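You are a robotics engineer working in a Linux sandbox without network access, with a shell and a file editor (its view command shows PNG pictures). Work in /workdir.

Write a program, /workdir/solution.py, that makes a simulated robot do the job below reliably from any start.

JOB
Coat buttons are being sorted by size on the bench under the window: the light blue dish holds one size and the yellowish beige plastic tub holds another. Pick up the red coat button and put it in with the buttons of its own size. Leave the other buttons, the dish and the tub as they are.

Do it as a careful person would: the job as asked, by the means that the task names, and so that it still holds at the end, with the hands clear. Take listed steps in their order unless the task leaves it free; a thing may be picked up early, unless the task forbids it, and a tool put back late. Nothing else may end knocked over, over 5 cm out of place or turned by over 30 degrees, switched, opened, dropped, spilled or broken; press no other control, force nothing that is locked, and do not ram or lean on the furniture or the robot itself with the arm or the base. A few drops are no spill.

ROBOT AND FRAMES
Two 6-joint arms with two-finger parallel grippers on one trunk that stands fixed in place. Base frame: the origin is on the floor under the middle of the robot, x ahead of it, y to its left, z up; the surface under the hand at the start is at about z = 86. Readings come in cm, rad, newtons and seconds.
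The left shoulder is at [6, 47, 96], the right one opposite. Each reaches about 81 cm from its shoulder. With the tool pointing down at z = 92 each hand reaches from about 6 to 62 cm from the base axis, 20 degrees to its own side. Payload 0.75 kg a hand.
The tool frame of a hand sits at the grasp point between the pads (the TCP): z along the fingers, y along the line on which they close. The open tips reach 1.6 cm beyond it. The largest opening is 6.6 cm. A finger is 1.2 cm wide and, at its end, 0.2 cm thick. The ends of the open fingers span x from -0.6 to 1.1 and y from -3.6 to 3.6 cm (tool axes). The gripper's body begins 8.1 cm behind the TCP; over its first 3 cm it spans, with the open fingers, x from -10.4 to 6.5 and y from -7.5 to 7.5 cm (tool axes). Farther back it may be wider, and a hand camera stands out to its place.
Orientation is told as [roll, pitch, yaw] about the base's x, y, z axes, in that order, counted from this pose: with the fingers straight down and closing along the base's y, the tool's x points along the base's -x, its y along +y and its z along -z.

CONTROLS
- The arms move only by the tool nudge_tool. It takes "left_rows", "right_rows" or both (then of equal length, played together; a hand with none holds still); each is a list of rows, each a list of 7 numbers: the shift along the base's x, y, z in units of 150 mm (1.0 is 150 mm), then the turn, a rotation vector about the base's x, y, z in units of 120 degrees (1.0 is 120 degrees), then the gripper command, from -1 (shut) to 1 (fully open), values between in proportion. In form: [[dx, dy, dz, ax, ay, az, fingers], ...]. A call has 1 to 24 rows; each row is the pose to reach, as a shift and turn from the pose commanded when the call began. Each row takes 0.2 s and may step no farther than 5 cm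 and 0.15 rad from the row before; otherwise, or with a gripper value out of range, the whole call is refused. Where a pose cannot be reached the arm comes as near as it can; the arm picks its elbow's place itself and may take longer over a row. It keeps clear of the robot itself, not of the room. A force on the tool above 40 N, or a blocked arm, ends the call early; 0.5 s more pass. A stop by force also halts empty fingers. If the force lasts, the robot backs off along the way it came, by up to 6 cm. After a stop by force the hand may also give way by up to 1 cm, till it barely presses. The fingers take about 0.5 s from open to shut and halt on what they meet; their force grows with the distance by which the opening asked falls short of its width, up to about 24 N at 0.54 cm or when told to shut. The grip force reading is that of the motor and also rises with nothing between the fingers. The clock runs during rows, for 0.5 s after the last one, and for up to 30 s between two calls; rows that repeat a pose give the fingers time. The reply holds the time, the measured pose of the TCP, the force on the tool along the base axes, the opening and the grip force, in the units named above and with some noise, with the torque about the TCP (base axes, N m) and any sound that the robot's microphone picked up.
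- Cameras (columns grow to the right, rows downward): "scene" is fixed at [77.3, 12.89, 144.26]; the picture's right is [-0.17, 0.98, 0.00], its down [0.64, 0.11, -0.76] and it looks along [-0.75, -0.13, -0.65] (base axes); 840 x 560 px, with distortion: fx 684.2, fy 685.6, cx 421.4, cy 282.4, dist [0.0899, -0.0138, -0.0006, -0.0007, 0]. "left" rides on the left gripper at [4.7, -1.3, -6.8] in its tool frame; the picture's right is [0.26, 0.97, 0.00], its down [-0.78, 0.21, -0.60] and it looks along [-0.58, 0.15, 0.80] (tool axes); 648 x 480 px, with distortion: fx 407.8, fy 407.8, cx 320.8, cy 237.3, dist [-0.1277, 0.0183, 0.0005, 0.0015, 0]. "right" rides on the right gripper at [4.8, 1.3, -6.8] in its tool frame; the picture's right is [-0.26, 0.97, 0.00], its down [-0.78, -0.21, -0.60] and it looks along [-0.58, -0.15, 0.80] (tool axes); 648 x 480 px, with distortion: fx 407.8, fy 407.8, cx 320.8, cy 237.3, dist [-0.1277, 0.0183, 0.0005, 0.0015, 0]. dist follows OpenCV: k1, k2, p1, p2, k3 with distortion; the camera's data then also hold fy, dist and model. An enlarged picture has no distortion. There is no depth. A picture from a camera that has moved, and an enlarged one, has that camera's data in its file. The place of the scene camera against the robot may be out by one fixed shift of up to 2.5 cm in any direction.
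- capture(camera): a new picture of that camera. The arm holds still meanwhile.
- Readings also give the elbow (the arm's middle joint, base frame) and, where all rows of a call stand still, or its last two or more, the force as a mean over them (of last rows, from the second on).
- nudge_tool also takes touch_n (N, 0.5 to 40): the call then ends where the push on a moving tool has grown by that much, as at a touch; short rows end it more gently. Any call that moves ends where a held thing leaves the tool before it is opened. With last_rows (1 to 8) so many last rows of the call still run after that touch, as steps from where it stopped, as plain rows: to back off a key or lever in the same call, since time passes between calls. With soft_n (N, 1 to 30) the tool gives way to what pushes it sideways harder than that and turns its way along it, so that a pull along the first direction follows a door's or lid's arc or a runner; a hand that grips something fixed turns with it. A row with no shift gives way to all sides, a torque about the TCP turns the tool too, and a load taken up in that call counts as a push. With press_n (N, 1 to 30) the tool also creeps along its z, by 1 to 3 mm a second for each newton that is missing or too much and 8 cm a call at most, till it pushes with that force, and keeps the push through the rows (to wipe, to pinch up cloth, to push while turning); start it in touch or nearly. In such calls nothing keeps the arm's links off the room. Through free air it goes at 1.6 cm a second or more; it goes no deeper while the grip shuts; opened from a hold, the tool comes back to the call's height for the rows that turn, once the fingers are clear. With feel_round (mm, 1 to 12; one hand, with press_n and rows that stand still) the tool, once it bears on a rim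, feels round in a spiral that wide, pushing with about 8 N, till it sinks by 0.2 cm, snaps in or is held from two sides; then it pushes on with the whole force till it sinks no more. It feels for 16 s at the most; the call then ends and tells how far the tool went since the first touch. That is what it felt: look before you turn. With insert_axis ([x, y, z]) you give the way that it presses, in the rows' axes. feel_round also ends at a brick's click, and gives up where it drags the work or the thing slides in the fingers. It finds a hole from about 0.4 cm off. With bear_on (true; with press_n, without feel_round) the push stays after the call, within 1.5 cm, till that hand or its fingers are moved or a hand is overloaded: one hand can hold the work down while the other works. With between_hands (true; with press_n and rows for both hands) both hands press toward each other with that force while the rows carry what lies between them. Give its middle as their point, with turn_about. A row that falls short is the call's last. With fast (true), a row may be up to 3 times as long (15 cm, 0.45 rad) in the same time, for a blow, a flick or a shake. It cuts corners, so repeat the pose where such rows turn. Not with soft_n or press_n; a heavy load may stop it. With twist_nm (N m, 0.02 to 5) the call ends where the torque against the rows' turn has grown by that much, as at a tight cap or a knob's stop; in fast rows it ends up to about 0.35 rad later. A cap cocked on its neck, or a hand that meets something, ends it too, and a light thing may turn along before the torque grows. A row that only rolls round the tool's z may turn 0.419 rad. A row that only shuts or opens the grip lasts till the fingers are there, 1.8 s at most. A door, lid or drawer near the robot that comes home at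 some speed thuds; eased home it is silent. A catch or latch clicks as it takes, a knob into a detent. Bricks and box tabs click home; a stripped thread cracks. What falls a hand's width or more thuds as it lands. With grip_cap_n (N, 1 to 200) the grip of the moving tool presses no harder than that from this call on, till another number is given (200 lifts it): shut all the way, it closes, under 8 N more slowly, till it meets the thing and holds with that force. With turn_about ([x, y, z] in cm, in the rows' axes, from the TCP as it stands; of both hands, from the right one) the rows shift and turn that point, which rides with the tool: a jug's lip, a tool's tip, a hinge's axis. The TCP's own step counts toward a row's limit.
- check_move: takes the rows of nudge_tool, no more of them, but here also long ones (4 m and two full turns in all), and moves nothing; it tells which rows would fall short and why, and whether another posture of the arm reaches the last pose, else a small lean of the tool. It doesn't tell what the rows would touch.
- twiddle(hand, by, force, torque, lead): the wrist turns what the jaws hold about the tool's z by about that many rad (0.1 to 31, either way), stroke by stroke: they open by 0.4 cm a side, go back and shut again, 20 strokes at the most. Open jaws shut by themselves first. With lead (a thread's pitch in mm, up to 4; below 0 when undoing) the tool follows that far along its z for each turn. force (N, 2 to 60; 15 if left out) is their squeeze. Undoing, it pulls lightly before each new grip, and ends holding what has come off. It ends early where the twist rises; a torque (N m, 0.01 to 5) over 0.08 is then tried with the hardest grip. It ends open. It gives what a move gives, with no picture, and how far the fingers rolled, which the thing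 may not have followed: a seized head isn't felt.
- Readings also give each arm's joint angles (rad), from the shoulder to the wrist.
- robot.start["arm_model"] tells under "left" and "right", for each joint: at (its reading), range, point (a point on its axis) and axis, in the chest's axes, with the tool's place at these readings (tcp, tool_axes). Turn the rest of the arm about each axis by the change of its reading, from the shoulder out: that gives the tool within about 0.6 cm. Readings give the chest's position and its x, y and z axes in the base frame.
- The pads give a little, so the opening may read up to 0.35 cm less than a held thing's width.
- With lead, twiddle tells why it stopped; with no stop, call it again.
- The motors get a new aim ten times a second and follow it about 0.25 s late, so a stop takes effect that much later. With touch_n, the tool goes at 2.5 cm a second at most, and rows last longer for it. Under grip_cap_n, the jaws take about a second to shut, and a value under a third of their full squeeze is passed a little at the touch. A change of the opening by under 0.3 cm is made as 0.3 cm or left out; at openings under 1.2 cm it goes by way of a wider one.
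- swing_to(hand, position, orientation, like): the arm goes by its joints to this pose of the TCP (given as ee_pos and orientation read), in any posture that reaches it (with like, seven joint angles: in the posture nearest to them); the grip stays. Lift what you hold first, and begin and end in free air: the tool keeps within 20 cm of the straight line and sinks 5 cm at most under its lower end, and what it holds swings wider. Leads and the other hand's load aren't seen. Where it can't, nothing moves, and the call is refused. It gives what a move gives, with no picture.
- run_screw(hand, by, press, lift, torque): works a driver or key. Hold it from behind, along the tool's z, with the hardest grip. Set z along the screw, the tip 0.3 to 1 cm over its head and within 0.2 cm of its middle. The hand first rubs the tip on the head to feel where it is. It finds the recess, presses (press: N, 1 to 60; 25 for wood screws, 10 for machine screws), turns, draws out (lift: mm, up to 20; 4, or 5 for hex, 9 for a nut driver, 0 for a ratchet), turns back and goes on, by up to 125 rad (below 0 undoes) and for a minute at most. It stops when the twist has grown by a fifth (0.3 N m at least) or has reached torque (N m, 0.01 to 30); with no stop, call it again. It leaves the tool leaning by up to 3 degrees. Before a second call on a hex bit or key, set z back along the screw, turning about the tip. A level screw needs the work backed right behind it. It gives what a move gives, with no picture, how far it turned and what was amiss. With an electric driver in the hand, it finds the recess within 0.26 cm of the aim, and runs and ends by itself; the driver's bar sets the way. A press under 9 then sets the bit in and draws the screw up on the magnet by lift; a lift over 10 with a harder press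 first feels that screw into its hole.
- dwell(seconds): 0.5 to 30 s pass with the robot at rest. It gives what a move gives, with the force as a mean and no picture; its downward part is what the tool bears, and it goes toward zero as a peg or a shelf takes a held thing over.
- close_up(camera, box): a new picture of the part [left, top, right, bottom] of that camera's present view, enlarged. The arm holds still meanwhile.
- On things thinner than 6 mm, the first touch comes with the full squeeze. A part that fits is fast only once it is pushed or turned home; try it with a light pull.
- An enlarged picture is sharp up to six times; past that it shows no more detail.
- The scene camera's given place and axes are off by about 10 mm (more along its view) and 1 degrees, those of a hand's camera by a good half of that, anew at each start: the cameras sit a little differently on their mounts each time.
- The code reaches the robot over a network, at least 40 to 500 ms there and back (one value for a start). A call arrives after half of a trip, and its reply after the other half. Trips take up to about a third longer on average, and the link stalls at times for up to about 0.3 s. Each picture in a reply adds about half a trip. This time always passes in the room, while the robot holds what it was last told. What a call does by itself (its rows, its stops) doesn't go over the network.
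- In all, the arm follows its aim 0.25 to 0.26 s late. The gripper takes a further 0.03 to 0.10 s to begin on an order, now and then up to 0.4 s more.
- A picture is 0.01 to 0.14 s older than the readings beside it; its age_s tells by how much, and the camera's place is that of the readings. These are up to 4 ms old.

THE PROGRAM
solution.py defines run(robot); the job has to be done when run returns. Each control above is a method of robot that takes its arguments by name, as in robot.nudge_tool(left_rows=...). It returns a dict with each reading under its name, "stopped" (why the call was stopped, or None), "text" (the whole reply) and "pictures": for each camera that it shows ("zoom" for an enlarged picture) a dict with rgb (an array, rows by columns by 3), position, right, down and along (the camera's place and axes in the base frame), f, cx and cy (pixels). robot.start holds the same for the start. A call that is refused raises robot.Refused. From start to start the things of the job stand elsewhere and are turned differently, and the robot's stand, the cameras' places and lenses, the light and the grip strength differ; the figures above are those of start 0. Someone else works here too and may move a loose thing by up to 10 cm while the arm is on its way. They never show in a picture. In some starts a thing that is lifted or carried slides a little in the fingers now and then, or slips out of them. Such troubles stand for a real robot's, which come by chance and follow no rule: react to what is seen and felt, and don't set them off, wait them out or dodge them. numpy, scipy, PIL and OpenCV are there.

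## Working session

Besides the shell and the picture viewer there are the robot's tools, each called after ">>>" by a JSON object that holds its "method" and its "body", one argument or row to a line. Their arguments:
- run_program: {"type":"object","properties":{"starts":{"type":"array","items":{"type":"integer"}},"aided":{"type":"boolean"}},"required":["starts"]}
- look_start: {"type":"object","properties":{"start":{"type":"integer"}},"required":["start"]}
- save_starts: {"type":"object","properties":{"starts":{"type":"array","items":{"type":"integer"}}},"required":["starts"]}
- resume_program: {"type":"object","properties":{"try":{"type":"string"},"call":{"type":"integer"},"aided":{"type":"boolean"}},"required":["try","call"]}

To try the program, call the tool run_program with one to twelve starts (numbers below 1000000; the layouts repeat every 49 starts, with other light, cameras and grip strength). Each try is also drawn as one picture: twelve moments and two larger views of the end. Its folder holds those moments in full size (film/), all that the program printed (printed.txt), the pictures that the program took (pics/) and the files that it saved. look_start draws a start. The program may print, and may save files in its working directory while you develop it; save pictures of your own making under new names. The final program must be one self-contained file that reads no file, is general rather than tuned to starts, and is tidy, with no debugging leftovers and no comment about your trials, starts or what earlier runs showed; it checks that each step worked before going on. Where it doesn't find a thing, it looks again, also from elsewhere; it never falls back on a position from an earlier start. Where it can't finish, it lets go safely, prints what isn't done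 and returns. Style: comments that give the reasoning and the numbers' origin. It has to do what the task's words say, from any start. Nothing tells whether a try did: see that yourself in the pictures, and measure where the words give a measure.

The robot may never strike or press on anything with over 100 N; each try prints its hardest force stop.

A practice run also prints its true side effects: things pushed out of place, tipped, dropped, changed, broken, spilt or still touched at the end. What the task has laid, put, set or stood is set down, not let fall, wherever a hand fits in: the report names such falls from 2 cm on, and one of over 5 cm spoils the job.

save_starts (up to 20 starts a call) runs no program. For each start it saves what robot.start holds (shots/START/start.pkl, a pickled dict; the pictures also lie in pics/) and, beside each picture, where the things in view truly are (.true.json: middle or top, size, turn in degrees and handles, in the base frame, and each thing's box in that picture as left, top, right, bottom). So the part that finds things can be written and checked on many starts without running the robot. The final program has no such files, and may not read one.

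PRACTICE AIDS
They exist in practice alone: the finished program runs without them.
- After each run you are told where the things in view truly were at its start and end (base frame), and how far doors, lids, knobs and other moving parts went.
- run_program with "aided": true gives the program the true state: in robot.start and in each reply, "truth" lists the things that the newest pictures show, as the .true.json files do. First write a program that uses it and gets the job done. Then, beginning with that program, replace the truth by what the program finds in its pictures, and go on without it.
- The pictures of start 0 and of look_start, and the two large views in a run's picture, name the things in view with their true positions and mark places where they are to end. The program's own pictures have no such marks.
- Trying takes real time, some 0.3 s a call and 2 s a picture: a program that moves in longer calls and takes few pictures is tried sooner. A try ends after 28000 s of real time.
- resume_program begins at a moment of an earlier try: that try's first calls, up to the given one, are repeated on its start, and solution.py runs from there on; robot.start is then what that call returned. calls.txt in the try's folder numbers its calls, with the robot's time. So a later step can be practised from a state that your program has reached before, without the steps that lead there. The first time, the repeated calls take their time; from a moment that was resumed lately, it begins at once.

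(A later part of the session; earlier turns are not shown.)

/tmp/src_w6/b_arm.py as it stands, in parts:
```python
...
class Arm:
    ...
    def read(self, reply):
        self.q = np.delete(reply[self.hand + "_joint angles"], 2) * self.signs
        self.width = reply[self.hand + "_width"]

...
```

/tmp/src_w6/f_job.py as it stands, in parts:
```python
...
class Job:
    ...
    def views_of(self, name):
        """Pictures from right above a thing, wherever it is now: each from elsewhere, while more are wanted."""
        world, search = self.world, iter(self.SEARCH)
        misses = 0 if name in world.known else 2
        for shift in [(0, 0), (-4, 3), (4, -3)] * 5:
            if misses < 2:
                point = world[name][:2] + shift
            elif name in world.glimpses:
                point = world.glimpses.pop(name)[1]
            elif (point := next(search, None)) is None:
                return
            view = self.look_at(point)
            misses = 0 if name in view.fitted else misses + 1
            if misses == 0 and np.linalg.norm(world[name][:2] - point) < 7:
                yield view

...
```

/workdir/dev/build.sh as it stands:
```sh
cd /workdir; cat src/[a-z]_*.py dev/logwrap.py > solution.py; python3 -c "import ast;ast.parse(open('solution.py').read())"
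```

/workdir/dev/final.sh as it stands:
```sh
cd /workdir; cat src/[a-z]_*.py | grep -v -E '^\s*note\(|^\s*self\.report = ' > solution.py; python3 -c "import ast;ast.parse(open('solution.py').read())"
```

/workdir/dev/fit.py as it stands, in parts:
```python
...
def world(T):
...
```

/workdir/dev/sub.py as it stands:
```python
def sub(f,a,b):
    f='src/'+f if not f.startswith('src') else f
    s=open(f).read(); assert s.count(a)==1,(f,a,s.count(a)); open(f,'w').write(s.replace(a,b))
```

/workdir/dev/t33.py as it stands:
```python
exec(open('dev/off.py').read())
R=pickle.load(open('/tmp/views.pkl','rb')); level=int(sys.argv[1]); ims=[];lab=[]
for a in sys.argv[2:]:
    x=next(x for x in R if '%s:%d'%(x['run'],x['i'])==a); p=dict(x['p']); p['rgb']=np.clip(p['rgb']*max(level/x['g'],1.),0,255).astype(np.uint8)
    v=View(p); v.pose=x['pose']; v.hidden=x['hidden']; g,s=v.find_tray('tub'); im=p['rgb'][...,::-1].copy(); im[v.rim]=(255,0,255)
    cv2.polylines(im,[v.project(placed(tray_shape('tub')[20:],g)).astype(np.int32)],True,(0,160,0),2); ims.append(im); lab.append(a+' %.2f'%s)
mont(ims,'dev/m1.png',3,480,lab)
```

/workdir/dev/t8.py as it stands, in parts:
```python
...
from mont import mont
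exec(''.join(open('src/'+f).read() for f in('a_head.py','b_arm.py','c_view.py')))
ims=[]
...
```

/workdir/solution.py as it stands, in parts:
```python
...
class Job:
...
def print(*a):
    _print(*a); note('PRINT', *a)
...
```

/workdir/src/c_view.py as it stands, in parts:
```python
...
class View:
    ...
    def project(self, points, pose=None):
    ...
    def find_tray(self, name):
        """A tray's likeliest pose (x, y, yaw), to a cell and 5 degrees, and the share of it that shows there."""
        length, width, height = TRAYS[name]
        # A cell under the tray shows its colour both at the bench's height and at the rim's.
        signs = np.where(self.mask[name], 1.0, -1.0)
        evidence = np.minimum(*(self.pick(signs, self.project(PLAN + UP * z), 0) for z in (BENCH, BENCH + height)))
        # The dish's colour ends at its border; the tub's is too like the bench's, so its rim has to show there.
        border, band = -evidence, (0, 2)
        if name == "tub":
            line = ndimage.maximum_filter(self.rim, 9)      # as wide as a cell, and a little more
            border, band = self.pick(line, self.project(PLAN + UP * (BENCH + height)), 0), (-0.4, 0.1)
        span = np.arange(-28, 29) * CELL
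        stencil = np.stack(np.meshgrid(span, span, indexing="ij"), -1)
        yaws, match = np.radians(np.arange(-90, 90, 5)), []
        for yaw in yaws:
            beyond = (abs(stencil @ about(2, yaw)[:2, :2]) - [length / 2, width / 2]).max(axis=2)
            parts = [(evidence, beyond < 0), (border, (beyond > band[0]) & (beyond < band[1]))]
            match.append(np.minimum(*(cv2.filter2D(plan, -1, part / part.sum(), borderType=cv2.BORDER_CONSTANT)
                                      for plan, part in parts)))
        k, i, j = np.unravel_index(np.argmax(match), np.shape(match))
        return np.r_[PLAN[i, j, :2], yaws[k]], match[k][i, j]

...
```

```bash
cd /workdir; python3 - <<'E'
exec(open('dev/sub.py').read())
sub('c_view.py','''            line = ndimage.maximum_filter(self.rim, 9)      # as wide as a cell, and a little more
''','''            line = cv2.blur(np.float32(self.rim), (11, 11)) > 0.15      # wider than a cell, and without specks
''')
E
python3 dev/t32.py '[0,235,255,275]' | cut -c1-260
```

```text
0 fitted before 90 good&>.35 70 of those fitted before 67 bad&>.35 0 glimpse near 138 glimpse far 0
   far []
   lost ['017_start76:22 0.23', '018_start0:9 0.13', '018_start1:9 0.06', '018_start1:16 0.26', '018_start21:9 0.08', '018_start3:11 0.23', '018_start31:9 0.13', '019_start49:20 0.14', '019_start49:22 0.10', '019_start52:10 0.21']
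   222 [(6, '0.22 0.4'), (8, '0.05 62.8'), (10, '0.72 0.2'), (12, '0.57 0.3'), (14, '0.66 0.2'), (18, '0.22 6.0')]
235 fitted before 90 good&>.35 73 of those fitted before 69 bad&>.35 0 glimpse near 131 glimpse far 25
   far ['017_start68:11 0.13', '018_start0:9 0.15', '018_start18:6 0.16', '018_start2:20 0.14', '018_start21:9 0.12', '018_start29:9 0.16', '018_start3:13 0.21', '019_start49:9 0.16', '019_start49:13 0.17', '019_start49:22 0.21']
   lost ['017_start76:22 0.32', '018_start0:9 0.15', '018_start1:9 0.11', '018_start1:16 0.26', '018_start21:9 0.12', '018_start3:11 0.24', '018_start31:9 0.13', '019_start49:20 0.12', '019_start49:22 0.21', '019_start52:10 0.21']
   222 [(6, '0.22 0.4'), (8, '0.05 62.8'), (10, '0.72 0.2'), (12, '0.57 0.3'), (14, '0.66 0.2'), (18, '0.22 6.0')]
255 fitted before 90 good&>.35 73 of those fitted before 69 bad&>.35 0 glimpse near 131 glimpse far 38
   far ['017_start68:11 0.14', '017_start76:9 0.17', '017_start76:24 0.11', '018_start0:9 0.12', '018_start0:13 0.16', '018_start18:6 0.13', '018_start2:20 0.19', '018_start21:9 0.12', '018_start21:14 0.11', '018_start29:7 0.14']
   lost ['018_start0:9 0.12', '018_start1:9 0.15', '018_start1:16 0.30', '018_start21:9 0.12', '018_start3:11 0.22', '018_start31:9 0.14', '019_start49:20 0.13', '019_start49:22 0.18', '019_start52:10 0.21', '019_start70:9 0.10']
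   222 [(6, '0.22 0.4'), (8, '0.05 62.8'), (10, '0.73 0.2'), (12, '0.57 0.3'), (14, '0.66 0.2'), (18, '0.22 6.0')]
275 fitted before 90 good&>.35 68 of those fitted before 65 bad&>.35 0 glimpse near 122 glimpse far 53
   far ['017_start102:14 0.10', '017_start68:17 0.10', '017_start76:9 0.17', '017_start76:24 0.30', '018_start0:13 0.17', '018_start1:18 0.19', '018_start18:6 0.20', '018_start2:20 0.17', '018_start21:9 0.12', '018_start21:14 0.13']
   lost ['017_start76:22 0.27', '018_start0:9 0.08', '018_start1:9 0.16', '018_start1:16 0.30', '018_start2:12 0.34', '018_start21:9 0.12', '018_start3:11 0.05', '018_start31:9 0.15', '019_start49:11 0.29', '019_start49:20 0.14']
   222 [(6, '0.23 1.9'), (8, '0.05 48.0'), (10, '0.66 0.4'), (12, '0.50 0.3'), (14, '0.53 0.2'), (18, '0.21 6.0')]
```

```bash
cd /workdir; python3 - <<'E'
exec(open('dev/sub.py').read())
sub('f_job.py','''        world, search = self.world, iter(self.SEARCH)
''','''        world, search, searched = self.world, iter(self.SEARCH), []
''')
sub('f_job.py','''            elif name in world.glimpses:
                point = world.glimpses.pop(name)[1]
            elif (point := next(search, None)) is None:
                return
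''','''            else:
                point = world.glimpses.pop(name, (0, None))[1]
                # A glimpse of a place that has been searched already was of something else.
                if point is None or any(np.linalg.norm(point - other) < 3 for other in searched):
                    point = next(search, None)
                if point is None:
                    return
                searched.append(point)
''')
E
sed -n 15,68p src/c_view.py; grep -n "def find_tray" -A26 src/c_view.py; python3 dev/t26.py '[0,245]' runs/029_start2{22,29,30,31,60} runs/028_start2{13,16,18,19,20,21} runs/023_start15[2-7] runs/019_start{49,52}
```

```text
        self.fitted = set()         # the things that were found in it
        self.grade(np.ascontiguousarray(picture["rgb"]))

    def grade(self, rgb):
        # The bench is the commonest warm colour in every picture. Scaling it to WOOD takes out the
        # camera's brightness and colour cast.
        hue, strength, value = np.moveaxis(cv2.cvtColor(rgb, cv2.COLOR_RGB2HSV), 2, 0)
        warm = (hue > 8) & (hue < 23) & (strength > 45) & (strength < 170) & (value > 70) & (value < 252)
        warm &= value > 0.7 * np.percentile(value[warm], 80) if warm.any() else False     # not the floor
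        wood = np.median(rgb[warm], axis=0) if warm.sum() > 2000 else self.WOOD
        clipped = rgb > 251
        self.image = cv2.GaussianBlur(self.restored(rgb * (self.WOOD / wood), clipped), (0, 0), 0.7)
        self.chroma = self.image / (self.image.sum(axis=2, keepdims=True) + 1)
        red, green, blue = np.moveaxis(self.image, 2, 0)
        r, g, b = np.moveaxis(self.chroma, 2, 0)
        lit = self.image.max(axis=2) > 90
        yellow = (g - b - 1.25 * (r - g)) / 0.045
        # Overexposed, the tub is as yellow as the bench. Its rim always shows in blue, as a line 5 px wide
        # and a fifth brighter than what lies beside it.
        rim = lit * cv2.morphologyEx(blue, cv2.MORPH_TOPHAT, np.ones((9, 9))) / (0.2 * blue + 4)
        # Each score is 0 on wood, however it is shaded, and about 1 on the thing.
        self.score = {"dish": (b - r + 0.17) / 0.24,
                      "tub": np.maximum(yellow, rim),
                      "red": (red * self.WOOD[1] / self.WOOD[0] - green) / 130,
                      "fingers": -self.image.max(axis=2) / self.WOOD[0]}
        # Red has no more green than blue, even when glare turns it pink; orange and wood have.
        self.mask = {"dish": lit & (self.score["dish"] > 0.7),
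                     "tub": lit & ((yellow > 0.3) & (self.score["dish"] < 0.6) | clipped[..., 0]),
                     "red": (red - green > 35) & (r - g > 0.08) & (green - blue < 0.22 * (red - green))}
        # Glare whitens the grain in streaks; a white thing is broader than their 2 cm.
        glare = cv2.morphologyEx(np.uint8(clipped.all(axis=2)), cv2.MORPH_TOPHAT, np.ones((25, 25))) > 0
        self.wood = lit & (abs(self.score["dish"]) < 0.42) & (yellow > -1) | glare
        self.rim = (rim > 0.5) & ndimage.minimum_filter(self.wood, 9)       # the tub's has that colour all round

    def restored(self, image, clipped):
        """The image with its overexposed channels raised to what they likely were.

        Wood clips in red first and then in green, which would turn it as yellow as the tub. The dish
        clips in blue first.
        """
        red, green, blue = np.moveaxis(image / self.WOOD, 2, 0)
        warm = clipped[..., 0] & ~clipped[..., 2]
        green = np.where(warm & clipped[..., 1], np.maximum(green, blue), green)
        red = np.where(warm, np.maximum(red, green), red)
        image = np.dstack([red, green, blue]) * self.WOOD
        image[..., 2] = np.where(clipped[..., 2], image.max(axis=2), image[..., 2])
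        return np.float32(image)

    def project(self, points, pose=None):
        place, axes = pose or self.pose
        seen = (points - place) @ axes
        x, y = np.moveaxis(seen[..., :2] / np.maximum(seen[..., 2:], 0.3), -1, 0)
        k1, k2, p1, p2, k3 = self.dist
        rr = np.minimum(x * x + y * y, 2.0)      # the lens formula folds back far outside the picture
166:    def find_tray(self, name):
167-        """A tray's likeliest pose (x, y, yaw), to a cell and 5 degrees, and the share of it that shows there."""
168-        length, width, height = TRAYS[name]
169-        # A cell under the tray shows its colour both at the bench's height and at the rim's.
170-        signs = np.where(self.mask[name], 1.0, -1.0)
171-        evidence = np.minimum(*(self.pick(signs, self.project(PLAN + UP * z), 0) for z in (BENCH, BENCH + height)))
172-        # The dish's colour ends at its border; the tub's is too like the bench's, so its rim has to show there.
173-        border, band = -evidence, (0, 2)
174-        if name == "tub":
175-            line = cv2.blur(np.float32(self.rim), (11, 11)) > 0.15      # wider than a cell, and without specks
176-            border, band = self.pick(line, self.project(PLAN + UP * (BENCH + height)), 0), (-0.4, 0.1)
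177-        span = np.arange(-28, 29) * CELL
178-        stencil = np.stack(np.meshgrid(span, span, indexing="ij"), -1)
179-        yaws, match = np.radians(np.arange(-90, 90, 5)), []
180-        for yaw in yaws:
181-            beyond = (abs(stencil @ about(2, yaw)[:2, :2]) - [length / 2, width / 2]).max(axis=2)
182-            parts = [(evidence, beyond < 0), (border, (beyond > band[0]) & (beyond < band[1]))]
183-            match.append(np.minimum(*(cv2.filter2D(plan, -1, part / part.sum(), borderType=cv2.BORDER_CONSTANT)
184-                                      for plan, part in parts)))
185-        k, i, j = np.unravel_index(np.argmax(match), np.shape(match))
186-        return np.r_[PLAN[i, j, :2], yaws[k]], match[k][i, j]
187-
188-    def buttons_in(self, name, pose):
189-        """Middle, diameter and roundness of whatever differs in colour from a tray's floor."""
190-        length, width, _ = TRAYS[name]
191-        height = BENCH + FLOOR + THICK
192-        inside = np.ones(self.hidden.shape, bool)
029_start222 n21 | 248:f17 d18 t7 r15 e1.8/1.2 o2/2 T1933 d0.00 | 245:f17 d13 t0 r15 e1.3/- o2/0 T6082 d0.29
029_start229 n10 | 214:f8 d7 t1 r6 e0.9/1.1 o2/2 T788 d0.00 | 245:f8 d8 t1 r6 e1.0/1.2 o2/2 T923 d0.00
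029_start230 n10 | 183:f9 d6 t2 r8 e0.6/0.9 o2/2 T954 d0.00 | 245:f9 d6 t1 r8 e0.4/0.7 o2/2 T750 d0.09
029_start231 n10 | 205:f5 d9 t2 r7 e0.5/0.5 o2/2 T1002 d0.00 | 245:f5 d9 t2 r7 e0.3/0.2 o2/1 T1060 d0.01
029_start260 n21 | 185:f20 d15 t4 r15 e0.4/- o2/2 T2430 d0.00 | 245:f20 d15 t4 r15 e0.4/- o2/1 T2250 d0.08
028_start213 n11 | 231:f11 d8 t2 r6 e1.4/0.8 o2/2 T1107 d0.00 | 245:f11 d8 t2 r6 e1.4/0.8 o2/2 T1202 d0.02
028_start216 n10 | 154:f7 d6 t1 r6 e0.7/0.2 o2/2 T971 d0.00 | 245:f7 d6 t1 r6 e0.7/0.2 o2/1 T1083 d0.02
028_start218 n17 | 187:f13 d15 t5 r14 e0.3/0.8 o2/2 T1118 d0.00 | 245:f15 d15 t5 r14 e0.2/0.4 o2/2 T1028 d0.03
028_start219 n10 | 168:f10 d5 t2 r8 e0.4/- o2/2 T1810 d0.00 | 245:f10 d5 t2 r8 e0.4/- o2/2 T1213 d0.02
028_start220 n11 | 179:f11 d9 t1 r10 e1.8/1.3 o2/1 T2298 d0.00 | 245:f11 d9 t1 r10 e1.8/1.3 o2/1 T1791 d0.01
028_start221 n10 | 181:f9 d6 t4 r6 e0.2/0.2 o2/2 T800 d0.00 | 245:f9 d6 t4 r6 e0.2/0.2 o2/2 T737 d0.01
023_start152 n13 | 231:f10 d10 t2 r6 e0.4/0.2 o2/2 T1973 d0.00 | 245:f10 d10 t1 r6 e0.4/0.3 o2/2 T2628 d0.05
023_start153 n12 | 253:f9 d11 t2 r7 e0.6/0.7 o2/2 T899 d0.00 | 245:f9 d9 t1 r7 e0.3/0.1 o2/2 T830 d0.03
023_start154 n10 | 205:f9 d8 t2 r7 e0.3/0.5 o2/2 T1102 d0.00 | 245:f10 d8 t2 r7 e0.2/0.4 o2/2 T1222 d0.01
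023_start155 n10 | 190:f10 d8 t1 r7 e0.2/0.3 o2/2 T1152 d0.00 | 245:f10 d8 t2 r7 e0.2/0.3 o2/2 T1296 d0.00
023_start156 n12 | 186:f12 d8 t4 r10 e0.3/0.1 o2/2 T1136 d0.00 | 245:f12 d8 t3 r10 e0.5/0.3 o2/2 T1262 d0.03
023_start157 n11 | 191:f11 d7 t3 r8 e2.6/- o2/2 T1903 d0.00 | 245:f11 d7 t3 r8 e2.6/- o2/2 T1322 d0.02
019_start49 n14 | 161:f7 d11 t4 r11 e0.9/0.6 o2/2 T1113 d0.00 | 245:f8 d11 t5 r11 e1.3/0.7 o2/2 T2364 d0.10
019_start52 n12 | 170:f12 d8 t4 r7 e1.6/1.7 o2/2 T3376 d0.00 | 245:f12 d8 t4 r7 e1.6/1.8 o2/2 T3261 d0.01
```

```bash
cd /workdir; python3 - <<'E'
s=open('src/c_view.py').read()
a=s.index('    def grade(self, rgb):'); b=s.index('    def project(self, points, pose=None):')
s=s[:a]+'''    def balanced(self, rgb, clipped):
        """The picture without the camera's brightness, colour cast and overexposure."""
        # The bench is the commonest warm colour in every picture, and is scaled to WOOD.
        hue, strength, value = np.moveaxis(cv2.cvtColor(rgb, cv2.COLOR_RGB2HSV), 2, 0)
        warm = (hue > 8) & (hue < 23) & (strength > 45) & (strength < 170) & (value > 70) & ~clipped.any(axis=2)
        warm &= value > 0.7 * np.percentile(value[warm], 80) if warm.any() else False     # not the floor
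        wood = np.median(rgb[warm], axis=0) if warm.sum() > 2000 else self.WOOD
        red, green, blue = np.moveaxis(rgb / wood, 2, 0)
        # Wood clips in red first and then in green, the dish in blue. These get what they likely had.
        bleached = clipped[..., 0] & ~clipped[..., 2]
        green = np.where(bleached & clipped[..., 1], np.maximum(green, blue), green)
        red = np.where(bleached, np.maximum(red, green), red)
        image = np.dstack([red, green, blue]) * self.WOOD
        image[..., 2] = np.where(clipped[..., 2], image.max(axis=2), image[..., 2])
        return cv2.GaussianBlur(np.float32(image), (0, 0), 0.7)

    def grade(self, rgb):
        """Score each pixel for each of the things, and mark those that pass."""
        clipped = rgb > 251
        self.image = self.balanced(rgb, clipped)
        self.chroma = self.image / (self.image.sum(axis=2, keepdims=True) + 1)
        red, green, blue = np.moveaxis(self.image, 2, 0)
        r, g, b = np.moveaxis(self.chroma, 2, 0)
        lit = self.image.max(axis=2) > 90
        # The tub is a little yellower than the bench, which overexposure hides. Its rim always shows in
        # blue, as a line 5 px wide and a fifth brighter than what lies beside it.
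        yellow = (g - b - 1.25 * (r - g)) / 0.045
        ridge = lit * cv2.morphologyEx(blue, cv2.MORPH_TOPHAT, np.ones((9, 9))) / (0.2 * blue + 4)
        # Each score is 0 on wood, however it is shaded, and about 1 on the thing.
        self.score = {"dish": (b - r + 0.17) / 0.24,
                      "tub": np.maximum(yellow, ridge),
                      "red": (red * self.WOOD[1] / self.WOOD[0] - green) / 130,
                      "fingers": -self.image.max(axis=2) / self.WOOD[0]}
        # Red has no more green than blue, even when glare turns it pink; orange and wood have.
        self.mask = {"dish": lit & (self.score["dish"] > 0.7),
                     "tub": lit & ((yellow > 0.3) & (self.score["dish"] < 0.6) | clipped[..., 0]),
                     "red": (red - green > 35) & (r - g > 0.08) & (green - blue < 0.22 * (red - green))}
        # Glare whitens the grain in streaks; a white thing is broader than their 2 cm.
        glare = cv2.morphologyEx(np.uint8(clipped.all(axis=2)), cv2.MORPH_TOPHAT, np.ones((25, 25))) > 0
        self.wood = lit & (abs(self.score["dish"]) < 0.42) & (yellow > -1) | glare      # the tub passes too
        self.tub_rim = (ridge > 0.5) & ndimage.minimum_filter(self.wood, 9)

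'''+s[b:]
s=s.replace('np.float32(self.rim), (11, 11)) > 0.15      # wider','np.float32(self.tub_rim), (11, 11)) > 0.15      # wider')
open('src/c_view.py','w').write(s)
E
sed -i 's/v\.rim/v.tub_rim/' dev/t33.py; grep -n "self.rim\|restored" src/*.py; python3 dev/t26.py '[0]' runs/029_start2{22,29,30,31} runs/028_start213; bash dev/build.sh
```

```text
029_start222 n21 | 248:f17 d18 t7 r15 e1.8/1.2 o2/2 T1933 d0.00
029_start229 n10 | 214:f8 d7 t1 r6 e0.9/1.1 o2/2 T788 d0.00
029_start230 n10 | 183:f9 d6 t2 r8 e0.6/0.9 o2/2 T954 d0.00
029_start231 n10 | 205:f5 d9 t2 r7 e0.5/0.5 o2/2 T1002 d0.00
028_start213 n11 | 231:f11 d8 t2 r6 e1.4/0.8 o2/2 T1107 d0.00
```

```bash
cd /workdir; bash dev/build.sh; cat >> solution.py <<'E'
_choose = Job.choose_tray
Job.choose_tray = lambda self: (_choose(self), "tub")[1]
E
```

```text
(no output)
```

>>> {"method": "run_program", "body": {
  "starts": [222,230]
}}

```text
start 222: the program ran to its end; ended at 120 s after 63 calls; force stops 0; side effects: none; picture: runs/030_start222/film.png
truly, at the start (base frame, cm): coat button middle [33.0, 3.4, 86.2], turned -87.0 degrees; capsule dish top [41.7, -5.0, 86.3], turned 0.0 degrees; camera shutter button middle [42.7, 13.0, 103.6], slid to -0.0 (shut 0.0, open 0.2); camera middle [46.7, 12.0, 94.6], turned -180.0 degrees; camera power switch middle [50.2, 13.0, 103.9], turned to -7.0 degrees (shut -7.0, open 7.0); camera lens cap middle [47.0, 19.4, 99.2], turned to 0.0 degrees (shut 0.0, open 110.0); coat button middle [37.7, -5.0, 86.6], turned 0.0 degrees; capsule dish middle [41.7, -5.0, 87.5], turned 0.0 degrees; coat button middle [45.7, -5.0, 86.6], turned 0.0 degrees; coat button middle [37.7, -29.0, 86.6], turned 0.0 degrees; peg tub middle [41.7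, -29.0, 88.5], turned 0.0 degrees; coat button middle [45.7, -29.0, 86.6], turned 0.0 degrees
truly, at the end (base frame, cm): coat button middle [40.1, -31.2, 86.6], turned -148.0 degrees; capsule dish top [41.8, -5.2, 86.3], turned 1.0 degrees; peg tub middle [41.8, -28.6, 88.5], turned 0.0 degrees; coat button middle [45.8, -28.7, 86.6], turned 0.0 degrees; coat button middle [37.8, -28.7, 86.6], turned 0.0 degrees; shoe dryer lid middle [47.9, -60.0, 102.8], turned to -0.0 degrees (shut 0.0, open 80.0); shoe dryer middle [48.0, -60.0, 89.5], turned -90.0 degrees; capsule dish middle [41.8, -5.2, 87.5], turned 1.0 degrees; coat button middle [45.8, -5.1, 86.6], turned 1.0 degrees; coat button middle [37.8, -5.2, 86.6], turned 1.0 degrees; camera shutter button middle [42.7, 13.0, 103.6], slid to -0.0 (shut 0.0, open 0.2)
truly, parts that move: camera shutter button slides from 0 (shut) to 2 (open) mm: -0 at the start, -0 to -0 on the way, -0 at the end; camera power switch turns from -7 (shut) to 7 (open) degrees: -7 at the start, -7 to -7 on the way, -7 at the end; camera lens cap turns from 0 (shut) to 110 (open) degrees: 0 at the start, 0 to 0 on the way, 0 at the end; shoe dryer lid turns from 0 (shut) to 80 (open) degrees: -0 at the start, -0 to -0 on the way, -0 at the end; shoe dryer air dial turns from 0 (shut) to 90 (open) degrees: 0 at the start, 0 to 0 on the way, 0 at the end
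The red button is 3.0 cm across; 3.0 cm in the dish, 2.1 cm in the tub
The red button lies in the tub.

start 230: the program ran to its end; ended at 94 s after 52 calls; force stops 0; side effects: none; picture: runs/030_start230/film.png
truly, at the start (base frame, cm): coat button middle [34.2, -3.3, 86.2], turned 39.0 degrees; capsule dish top [50.0, -6.4, 86.3], turned 0.0 degrees; camera shutter button middle [51.0, 11.6, 103.6], slid to -0.0 (shut 0.0, open 0.2); coat button middle [46.0, -30.4, 86.6], turned 0.0 degrees; peg tub middle [50.0, -30.4, 88.5], turned 0.0 degrees; coat button middle [46.0, -6.4, 86.6], turned 0.0 degrees; camera middle [55.0, 10.6, 94.6], turned -180.0 degrees; coat button middle [54.0, -30.4, 86.6], turned 0.0 degrees; camera lens cap middle [55.3, 18.0, 99.2], turned to 0.0 degrees (shut 0.0, open 110.0); capsule dish middle [50.0, -6.4, 87.5], turned 0.0 degrees; camera power switch middle [58.5, 11.6, 103.9], turned to -7.0 degrees (shut -7.0, open 7.0); coat button middle [54.0, -6.4, 86.6], turned 0.0 degrees
truly, at the end (base frame, cm): coat button middle [50.2, -30.2, 86.6], turned -5.0 degrees; capsule dish top [50.0, -6.4, 86.3], turned 0.0 degrees; peg tub middle [50.0, -30.0, 88.5], turned 0.0 degrees; coat button middle [46.0, -30.1, 86.6], turned 0.0 degrees; coat button middle [54.0, -30.1, 86.6], turned 0.0 degrees; capsule dish middle [50.0, -6.4, 87.5], turned 0.0 degrees; shoe dryer lid middle [47.9, -70.0, 102.8], turned to -0.0 degrees (shut 0.0, open 80.0); coat button middle [46.0, -6.4, 86.6], turned 0.0 degrees; coat button middle [54.0, -6.4, 86.6], turned 0.0 degrees; shoe dryer middle [48.0, -70.0, 89.5], turned -90.0 degrees
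truly, parts that move: camera shutter button slides from 0 (shut) to 2 (open) mm: -0 at the start, -0 to -0 on the way, -0 at the end; camera lens cap turns from 0 (shut) to 110 (open) degrees: 0 at the start, 0 to 0 on the way, 0 at the end; camera power switch turns from -7 (shut) to 7 (open) degrees: -7 at the start, -7 to -7 on the way, -7 at the end; shoe dryer lid turns from 0 (shut) to 80 (open) degrees: -0 at the start, -0 to -0 on the way, -0 at the end
The red button is 2.9 cm across; 3.0 cm in the dish, 2.1 cm in the tub
The red button lies in the tub.
```

```bash
cd /workdir; bash dev/final.sh; wc -l solution.py; awk 'length>120{print FILENAME": "FNR": "length}' solution.py; grep -n -i "note(\|report\|pickle\|open(\|start [0-9]\|trial\|debug\|TODO\|runs/" solution.py; python3 - <<'E'
import ast,builtins
src=open('solution.py').read(); t=ast.parse(src)
# names defined but never used, names used but never defined
defs={n.name for n in ast.walk(t) if isinstance(n,(ast.FunctionDef,ast.ClassDef))}
stores={n.id for n in ast.walk(t) if isinstance(n,ast.Name) and isinstance(n.ctx,ast.Store)}
args={a.arg for n in ast.walk(t) if isinstance(n,ast.arguments) for a in n.args+n.kwonlyargs}
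imps={(a.asname or a.name) for n in ast.walk(t) if isinstance(n,(ast.Import,ast.ImportFrom)) for a in n.names}
exc={n.name for n in ast.walk(t) if isinstance(n,ast.ExceptHandler)}
loads={n.id for n in ast.walk(t) if isinstance(n,ast.Name) and isinstance(n.ctx,ast.Load)}
attrs={n.attr for n in ast.walk(t) if isinstance(n,ast.Attribute) and isinstance(n.ctx,ast.Load)}
sattrs={n.attr for n in ast.walk(t) if isinstance(n,ast.Attribute) and isinstance(n.ctx,ast.Store)}
print('undefined',loads-defs-stores-args-imps-exc-set(dir(builtins)))
print('unused',(defs|stores|imps)-loads-attrs, 'attrs',sattrs-attrs)
for f in ast.walk(t):
    if isinstance(f,ast.FunctionDef):
        L={n.id for n in ast.walk(f) if isinstance(n,ast.Name) and isinstance(n.ctx,ast.Load)}
        S={n.id for n in ast.walk(f) if isinstance(n,ast.Name) and isinstance(n.ctx,ast.Store)}|{a.arg for a in f.args.args}
        if S-L-{'_','self'}: print(f.name,S-L)
E
grep -n "def touch" -A18 solution.py; grep -n "def choose_grasp" -A60 solution.py | head -70
```

```text
1169 solution.py
590:            def misses(trial):
591:                pose, parts = self.scene(arm, name, trial)
undefined set()
unused {'__init__', '_', '__getitem__'} attrs set()
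960:    def touch(self, level, near):
961-        """Lower the fingertips onto what is under them, and tell how far above this level that is.
962-
963-        The force readings are mostly friction, so the touch is told by the hand no longer following:
964-        three steps left undone press with about 7 N. Unless it has followed before and the level is
965-        `near`, that may still be the shoulder sticking, and three more are tried.
966-        """
967-        heights = [self.stance()[2] - level]
968-        for _ in range(18):
969-            self.arm.dip(0.2)
970-            heights.append(self.stance()[2] - level)
971-            steps = 3 if heights[-1] < min(near, heights[0] - 0.15) else 6
972-            if len(heights) > steps and heights[-1 - steps] - heights[-1] < 0.12:
973-                return heights[-1]
974-        raise Setback("the fingertips met nothing")
975-
976-    # Looking
977-
978-    def look(self):
1036:    def choose_grasp(self, tray):
1037-        """Put to work the arm that does best, and give the stance in which it is to take the button."""
1038-        for _ in range(3):
1039-            arm, stance = plan_job(self.world, self.arm, self.other, tray)
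1040-            if arm is None:
1041-                break
1042-            if arm is self.arm:
1043-                return stance
1044-            self.fold(self.arm)
1045-            self.arm = arm
1046-            # Its errors are learnt from the tray's outline, seen in the middle and then at the side.
1047-            self.look_at(self.world[tray][:2])
1048-            self.find("red")
1049-        raise Setback(f"neither hand can take the red button to the {tray}")
1050-
1051-    def pick(self, stance):
1052-        world, arm = self.world, self.arm
1053-
1054-        def aim_anew(allowance=0):
1055-            before = world["red"].copy()
1056-            if "red" not in self.look().fitted or np.linalg.norm(world["red"] - before) > 1.5:
1057-                raise Setback("the red button is no longer where it was")
1058-            stance[:2] = world["red"] + allowance
1059-
1060-        self.travel(raised(stance, HOVER))
1061-        aim_anew()
1062-        arm.set_grip(world["size"][0] + PLAY)
1063-        self.go(raised(stance, 5.0))
1064-        aim_anew()
1065-        drift = np.zeros(2)     # to allow for: how the fingertips wander as they touch down
1066-        for _ in range(4):
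1067-            self.go(raised(stance, 1.5), within=0.3)
1068-            aim_anew(drift)
1069-            self.go(raised(stance, 0.6), within=0.12, step=0.5)
1070-            height = self.touch(stance[2], near=0.3)
1071-            aim_anew()
1072-            miss = (stance - self.stance())[:2]
1073-            ahead, left = miss @ about(2, stance[3])[:2, :2]
1074-            # The pads' low corners span 1 cm at the rim's height, and the rim has to meet them in the middle.
1075-            # The height is known to 0.3 cm.
1076-            if -0.2 < ahead < 0.35 and abs(left) < PLAY / 2 - 0.15 and height < 0.55:
1077-                break
1078-            drift += miss / 2
1079-        else:
1080-            raise Setback("the fingertips did not come down beside the button")
1081-        self.taken = stance
1082-        arm.set_grip(0)
1083-        # The pads give by up to 0.35 cm.
1084-        if not -0.55 < arm.width - world["size"][0] < 0.4:
1085-            raise Setback("the fingers missed the button")
1086-
1087-    def carry(self, stance):
1088-        """Take the button to above this stance, no higher than the rims on the way call for."""
1089-        world, way = self.world, np.linspace(self.stance(), stance, 20)
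1090-        rims = [TRAYS[name][2] for name in world.known & set(TRAYS) if world.beyond(name, way).min() < 6]
1091-        # The arm may sag by a centimetre. The button tilts as the hand's lean changes, which lowers its edge.
1092-        tilt = abs(way[:, 4] - self.taken[4]).max()
1093-        height = max(rims, default=1.0) + 1.2 + world["size"][0] / 2 * np.sin(tilt)
1094-        self.rise(height, within=0.3)
1095-        self.go(raised(stance, BENCH + height - stance[2]), within=0.8)
1096-
```

```bash
cd /workdir; sed -i 's/def misses(trial):/def misses(estimate):/; s/self.scene(arm, name, trial)/self.scene(arm, name, estimate)/' src/d_world.py; bash dev/final.sh; grep -c trial solution.py; md5sum solution.py
```

```text
0
5b953ca952f3cf032e6382fc50b00ca3  solution.py
```

>>> {"method": "run_program", "body": {
  "starts": [222,162,232,300]
}}

```text
start 222: the program ran to its end; ended at 92 s after 55 calls; force stops 0; side effects: none; picture: runs/031_start222/film.png
truly, at the start (base frame, cm): coat button middle [33.0, 3.4, 86.2], turned -87.0 degrees; capsule dish top [41.7, -5.0, 86.3], turned 0.0 degrees; camera shutter button middle [42.7, 13.0, 103.6], slid to -0.0 (shut 0.0, open 0.2); camera middle [46.7, 12.0, 94.6], turned -180.0 degrees; camera power switch middle [50.2, 13.0, 103.9], turned to -7.0 degrees (shut -7.0, open 7.0); camera lens cap middle [47.0, 19.4, 99.2], turned to 0.0 degrees (shut 0.0, open 110.0); coat button middle [37.7, -5.0, 86.6], turned 0.0 degrees; capsule dish middle [41.7, -5.0, 87.5], turned 0.0 degrees; coat button middle [45.7, -5.0, 86.6], turned 0.0 degrees; coat button middle [37.7, -29.0, 86.6], turned 0.0 degrees; peg tub middle [41.7, -29.0, 88.5], turned 0.0 degrees; coat button middle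 [45.7, -29.0, 86.6], turned 0.0 degrees
truly, at the end (base frame, cm): coat button middle [41.5, -4.9, 86.6], turned -84.0 degrees; capsule dish top [41.5, -4.7, 86.3], turned 0.0 degrees; camera shutter button middle [42.7, 13.0, 103.6], slid to -0.0 (shut 0.0, open 0.2); camera power switch middle [50.2, 13.0, 103.9], turned to -7.0 degrees (shut -7.0, open 7.0); camera middle [46.7, 12.0, 94.6], turned -180.0 degrees; capsule dish middle [41.5, -4.7, 87.5], turned 0.0 degrees; coat button middle [45.6, -4.8, 86.6], turned 0.0 degrees; coat button middle [37.6, -4.8, 86.6], turned 0.0 degrees; camera lens cap middle [47.0, 19.4, 99.2], turned to 0.0 degrees (shut 0.0, open 110.0); peg tub middle [41.7, -29.0, 88.5], turned 0.0 degrees; coat button middle [45.7, -29.0, 86.6], turned 0.0 degrees; coat button middle [37.7, -29.0, 86.6], turned 0.0 degrees
truly, parts that move: camera shutter button slides from 0 (shut) to 2 (open) mm: -0 at the start, -0 to -0 on the way, -0 at the end; camera power switch turns from -7 (shut) to 7 (open) degrees: -7 at the start, -7 to -7 on the way, -7 at the end; camera lens cap turns from 0 (shut) to 110 (open) degrees: 0 at the start, 0 to 0 on the way, 0 at the end; shoe dryer lid turns from 0 (shut) to 80 (open) degrees: -0 at the start, -0 to -0 on the way, -0 at the end; shoe dryer air dial turns from 0 (shut) to 90 (open) degrees: 0 at the start, 0 to 0 on the way, 0 at the end
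The red button is 2.9 cm across; 3.0 cm in the dish, 2.1 cm in the tub
The red button lies in the dish.

start 162: the program ran to its end; ended at 205 s after 117 calls; force stops 0; side effects: none; picture: runs/031_start162/film.png
truly, at the start (base frame, cm): coat button middle [56.5, 7.6, 86.2], turned 5.0 degrees; capsule dish top [66.3, -5.0, 86.3], turned 0.0 degrees; photo booth turntable dial middle [35.5, 69.0, 89.1], turned to 0.0 degrees (shut 0.0, open 90.0); photo booth light switch middle [36.1, 61.5, 89.1], turned to -7.0 degrees (shut -7.0, open 7.0); photo booth middle [58.3, 55.0, 107.6], turned -90.0 degrees; photo booth turntable middle [60.0, 55.0, 89.9], turned to 0.0 degrees (shut 0.0, open 360.0); coat button middle [62.3, -5.0, 86.6], turned 0.0 degrees; capsule dish middle [66.3, -5.0, 87.5], turned 0.0 degrees; camera shutter button middle [67.3, 13.0, 103.6], slid to -0.0 (shut 0.0, open 0.2)
truly, at the end (base frame, cm): coat button middle [65.9, -5.8, 86.6], turned -22.0 degrees; capsule dish top [66.4, -5.6, 86.3], turned 0.0 degrees; coat button middle [62.4, -5.5, 86.6], turned 0.0 degrees; capsule dish middle [66.4, -5.6, 87.5], turned 0.0 degrees; camera shutter button middle [67.3, 13.0, 103.6], slid to -0.0 (shut 0.0, open 0.2); coat button middle [70.4, -5.5, 86.6], turned 0.0 degrees; peg tub middle [66.3, -29.0, 88.5], turned 0.0 degrees; camera power switch middle [74.8, 13.0, 103.9], turned to -7.0 degrees (shut -7.0, open 7.0); coat button middle [70.3, -29.0, 86.6], turned 0.0 degrees; camera middle [71.3, 12.0, 94.6], turned -180.0 degrees; camera lens cap middle [71.6, 19.4, 99.2], turned to 0.0 degrees (shut 0.0, open 110.0)
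truly, parts that move: photo booth turntable dial turns from 0 (shut) to 90 (open) degrees: 0 at the start, 0 to 0 on the way, 0 at the end; photo booth light switch turns from -7 (shut) to 7 (open) degrees: -7 at the start, -7 to -7 on the way, -7 at the end; photo booth turntable turns from 0 (shut) to 360 (open) degrees: 0 at the start, 0 to 0 on the way, 0 at the end; camera shutter button slides from 0 (shut) to 2 (open) mm: -0 at the start, -0 to -0 on the way, -0 at the end; camera power switch turns from -7 (shut) to 7 (open) degrees: -7 at the start, -7 to -7 on the way, -7 at the end; camera lens cap turns from 0 (shut) to 110 (open) degrees: 0 at the start, 0 to 0 on the way, 0 at the end; shoe dryer lid turns from 0 (shut) to 80 (open) degrees: -0 at the start, -0 to -0 on the way, -0 at the end
The red button is 3.0 cm across; 2.8 cm in the dish, 2.1 cm in the tub
The red button lies in the dish.

start 232: the program ran to its end; ended at 124 s after 65 calls; force stops 0; side effects: none; picture: runs/031_start232/film.png
truly, at the start (base frame, cm): coat button middle [45.2, 18.7, 86.2], turned 0.0 degrees; capsule dish top [55.0, 3.5, 86.3], turned 0.0 degrees; camera shutter button middle [56.0, 21.5, 103.6], slid to -0.0 (shut 0.0, open 0.2); coat button middle [51.0, 3.5, 86.6], turned 0.0 degrees; camera middle [60.0, 20.5, 94.6], turned -180.0 degrees; capsule dish middle [55.0, 3.5, 87.5], turned 0.0 degrees; camera lens cap middle [60.3, 27.9, 99.2], turned to 0.0 degrees (shut 0.0, open 110.0); camera power switch middle [63.5, 21.5, 103.9], turned to -7.0 degrees (shut -7.0, open 7.0); coat button middle [51.0, -20.5, 86.6], turned 0.0 degrees; coat button middle [59.0, 3.5, 86.6], turned 0.0 degrees; peg tub middle [55.0,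 -20.5, 88.5], turned 0.0 degrees; coat button middle [59.0, -20.5, 86.6], turned 0.0 degrees; photo booth light switch middle [36.1, 56.5, 89.1], turned to -7.0 degrees (shut -7.0, open 7.0)
truly, at the end (base frame, cm): coat button middle [54.1, 1.7, 86.6], turned -48.0 degrees; capsule dish top [55.0, 3.2, 86.3], turned 0.0 degrees; camera shutter button middle [56.0, 21.5, 103.6], slid to -0.0 (shut 0.0, open 0.2); camera power switch middle [63.5, 21.5, 103.9], turned to -7.0 degrees (shut -7.0, open 7.0); camera middle [60.0, 20.5, 94.6], turned -180.0 degrees; camera lens cap middle [60.3, 27.9, 99.2], turned to 0.0 degrees (shut 0.0, open 110.0); coat button middle [51.0, 3.2, 86.6], turned 0.0 degrees; capsule dish middle [55.0, 3.2, 87.5], turned 0.0 degrees; coat button middle [59.0, 3.2, 86.6], turned 0.0 degrees; peg tub middle [55.0, -20.5, 88.5], turned 0.0 degrees; coat button middle [51.0, -20.5, 86.6], turned 0.0 degrees; coat button middle [59.0, -20.5, 86.6], turned 0.0 degrees
truly, parts that move: camera shutter button slides from 0 (shut) to 2 (open) mm: -0 at the start, -0 to -0 on the way, -0 at the end; camera lens cap turns from 0 (shut) to 110 (open) degrees: 0 at the start, 0 to 0 on the way, 0 at the end; camera power switch turns from -7 (shut) to 7 (open) degrees: -7 at the start, -7 to -7 on the way, -7 at the end; photo booth light switch turns from -7 (shut) to 7 (open) degrees: -7 at the start, -7 to -7 on the way, -7 at the end; photo booth turntable turns from 0 (shut) to 360 (open) degrees: -0 at the start, -0 to -0 on the way, -0 at the end
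The red button is 2.9 cm across; 2.9 cm in the dish, 2.1 cm in the tub
The red button lies in the dish.

start 300: the program ran to its end; ended at 102 s after 53 calls; force stops 0; side effects: none; picture: runs/031_start300/film.png
truly, at the start (base frame, cm): coat button middle [35.7, 0.6, 86.2], turned -107.0 degrees; capsule dish top [48.5, -5.0, 86.3], turned 0.0 degrees; camera shutter button middle [49.5, 13.0, 103.6], slid to -0.0 (shut 0.0, open 0.2); camera middle [53.5, 12.0, 94.6], turned -180.0 degrees; coat button middle [44.5, -5.0, 86.6], turned 0.0 degrees; camera lens cap middle [53.8, 19.4, 99.2], turned to 0.0 degrees (shut 0.0, open 110.0); camera power switch middle [57.0, 13.0, 103.9], turned to -7.0 degrees (shut -7.0, open 7.0); capsule dish middle [48.5, -5.0, 87.5], turned 0.0 degrees; coat button middle [44.5, -29.0, 86.6], turned 0.0 degrees; coat button middle [52.5, -5.0, 86.6], turned 0.0 degrees; peg tub middle [48.5, -29.0, 88.5], turned 0.0 degrees; coat button middle [52.5, -29.0, 86.6], turned 0.0 degrees
truly, at the end (base frame, cm): coat button middle [48.3, -5.4, 86.6], turned -119.0 degrees; capsule dish top [48.3, -4.7, 86.3], turned 0.0 degrees; camera shutter button middle [49.5, 13.0, 103.6], slid to -0.0 (shut 0.0, open 0.2); camera power switch middle [57.0, 13.0, 103.9], turned to -7.0 degrees (shut -7.0, open 7.0); capsule dish middle [48.3, -4.7, 87.5], turned 0.0 degrees; coat button middle [44.4, -4.7, 86.6], turned 0.0 degrees; coat button middle [52.3, -4.7, 86.6], turned 0.0 degrees; camera middle [53.5, 12.0, 94.6], turned -180.0 degrees; peg tub middle [48.5, -29.0, 88.5], turned 0.0 degrees; camera lens cap middle [53.8, 19.4, 99.2], turned to 0.0 degrees (shut 0.0, open 110.0); coat button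 middle [44.5, -29.0, 86.6], turned 0.0 degrees
truly, parts that move: camera shutter button slides from 0 (shut) to 2 (open) mm: -0 at the start, -0 to -0 on the way, -0 at the end; camera lens cap turns from 0 (shut) to 110 (open) degrees: 0 at the start, 0 to 0 on the way, 0 at the end; camera power switch turns from -7 (shut) to 7 (open) degrees: -7 at the start, -7 to -7 on the way, -7 at the end; shoe dryer lid turns from 0 (shut) to 80 (open) degrees: -0 at the start, -0 to -0 on the way, -0 at the end
The red button is 2.9 cm across; 3.0 cm in the dish, 2.2 cm in the tub
The red button lies in the dish.
```

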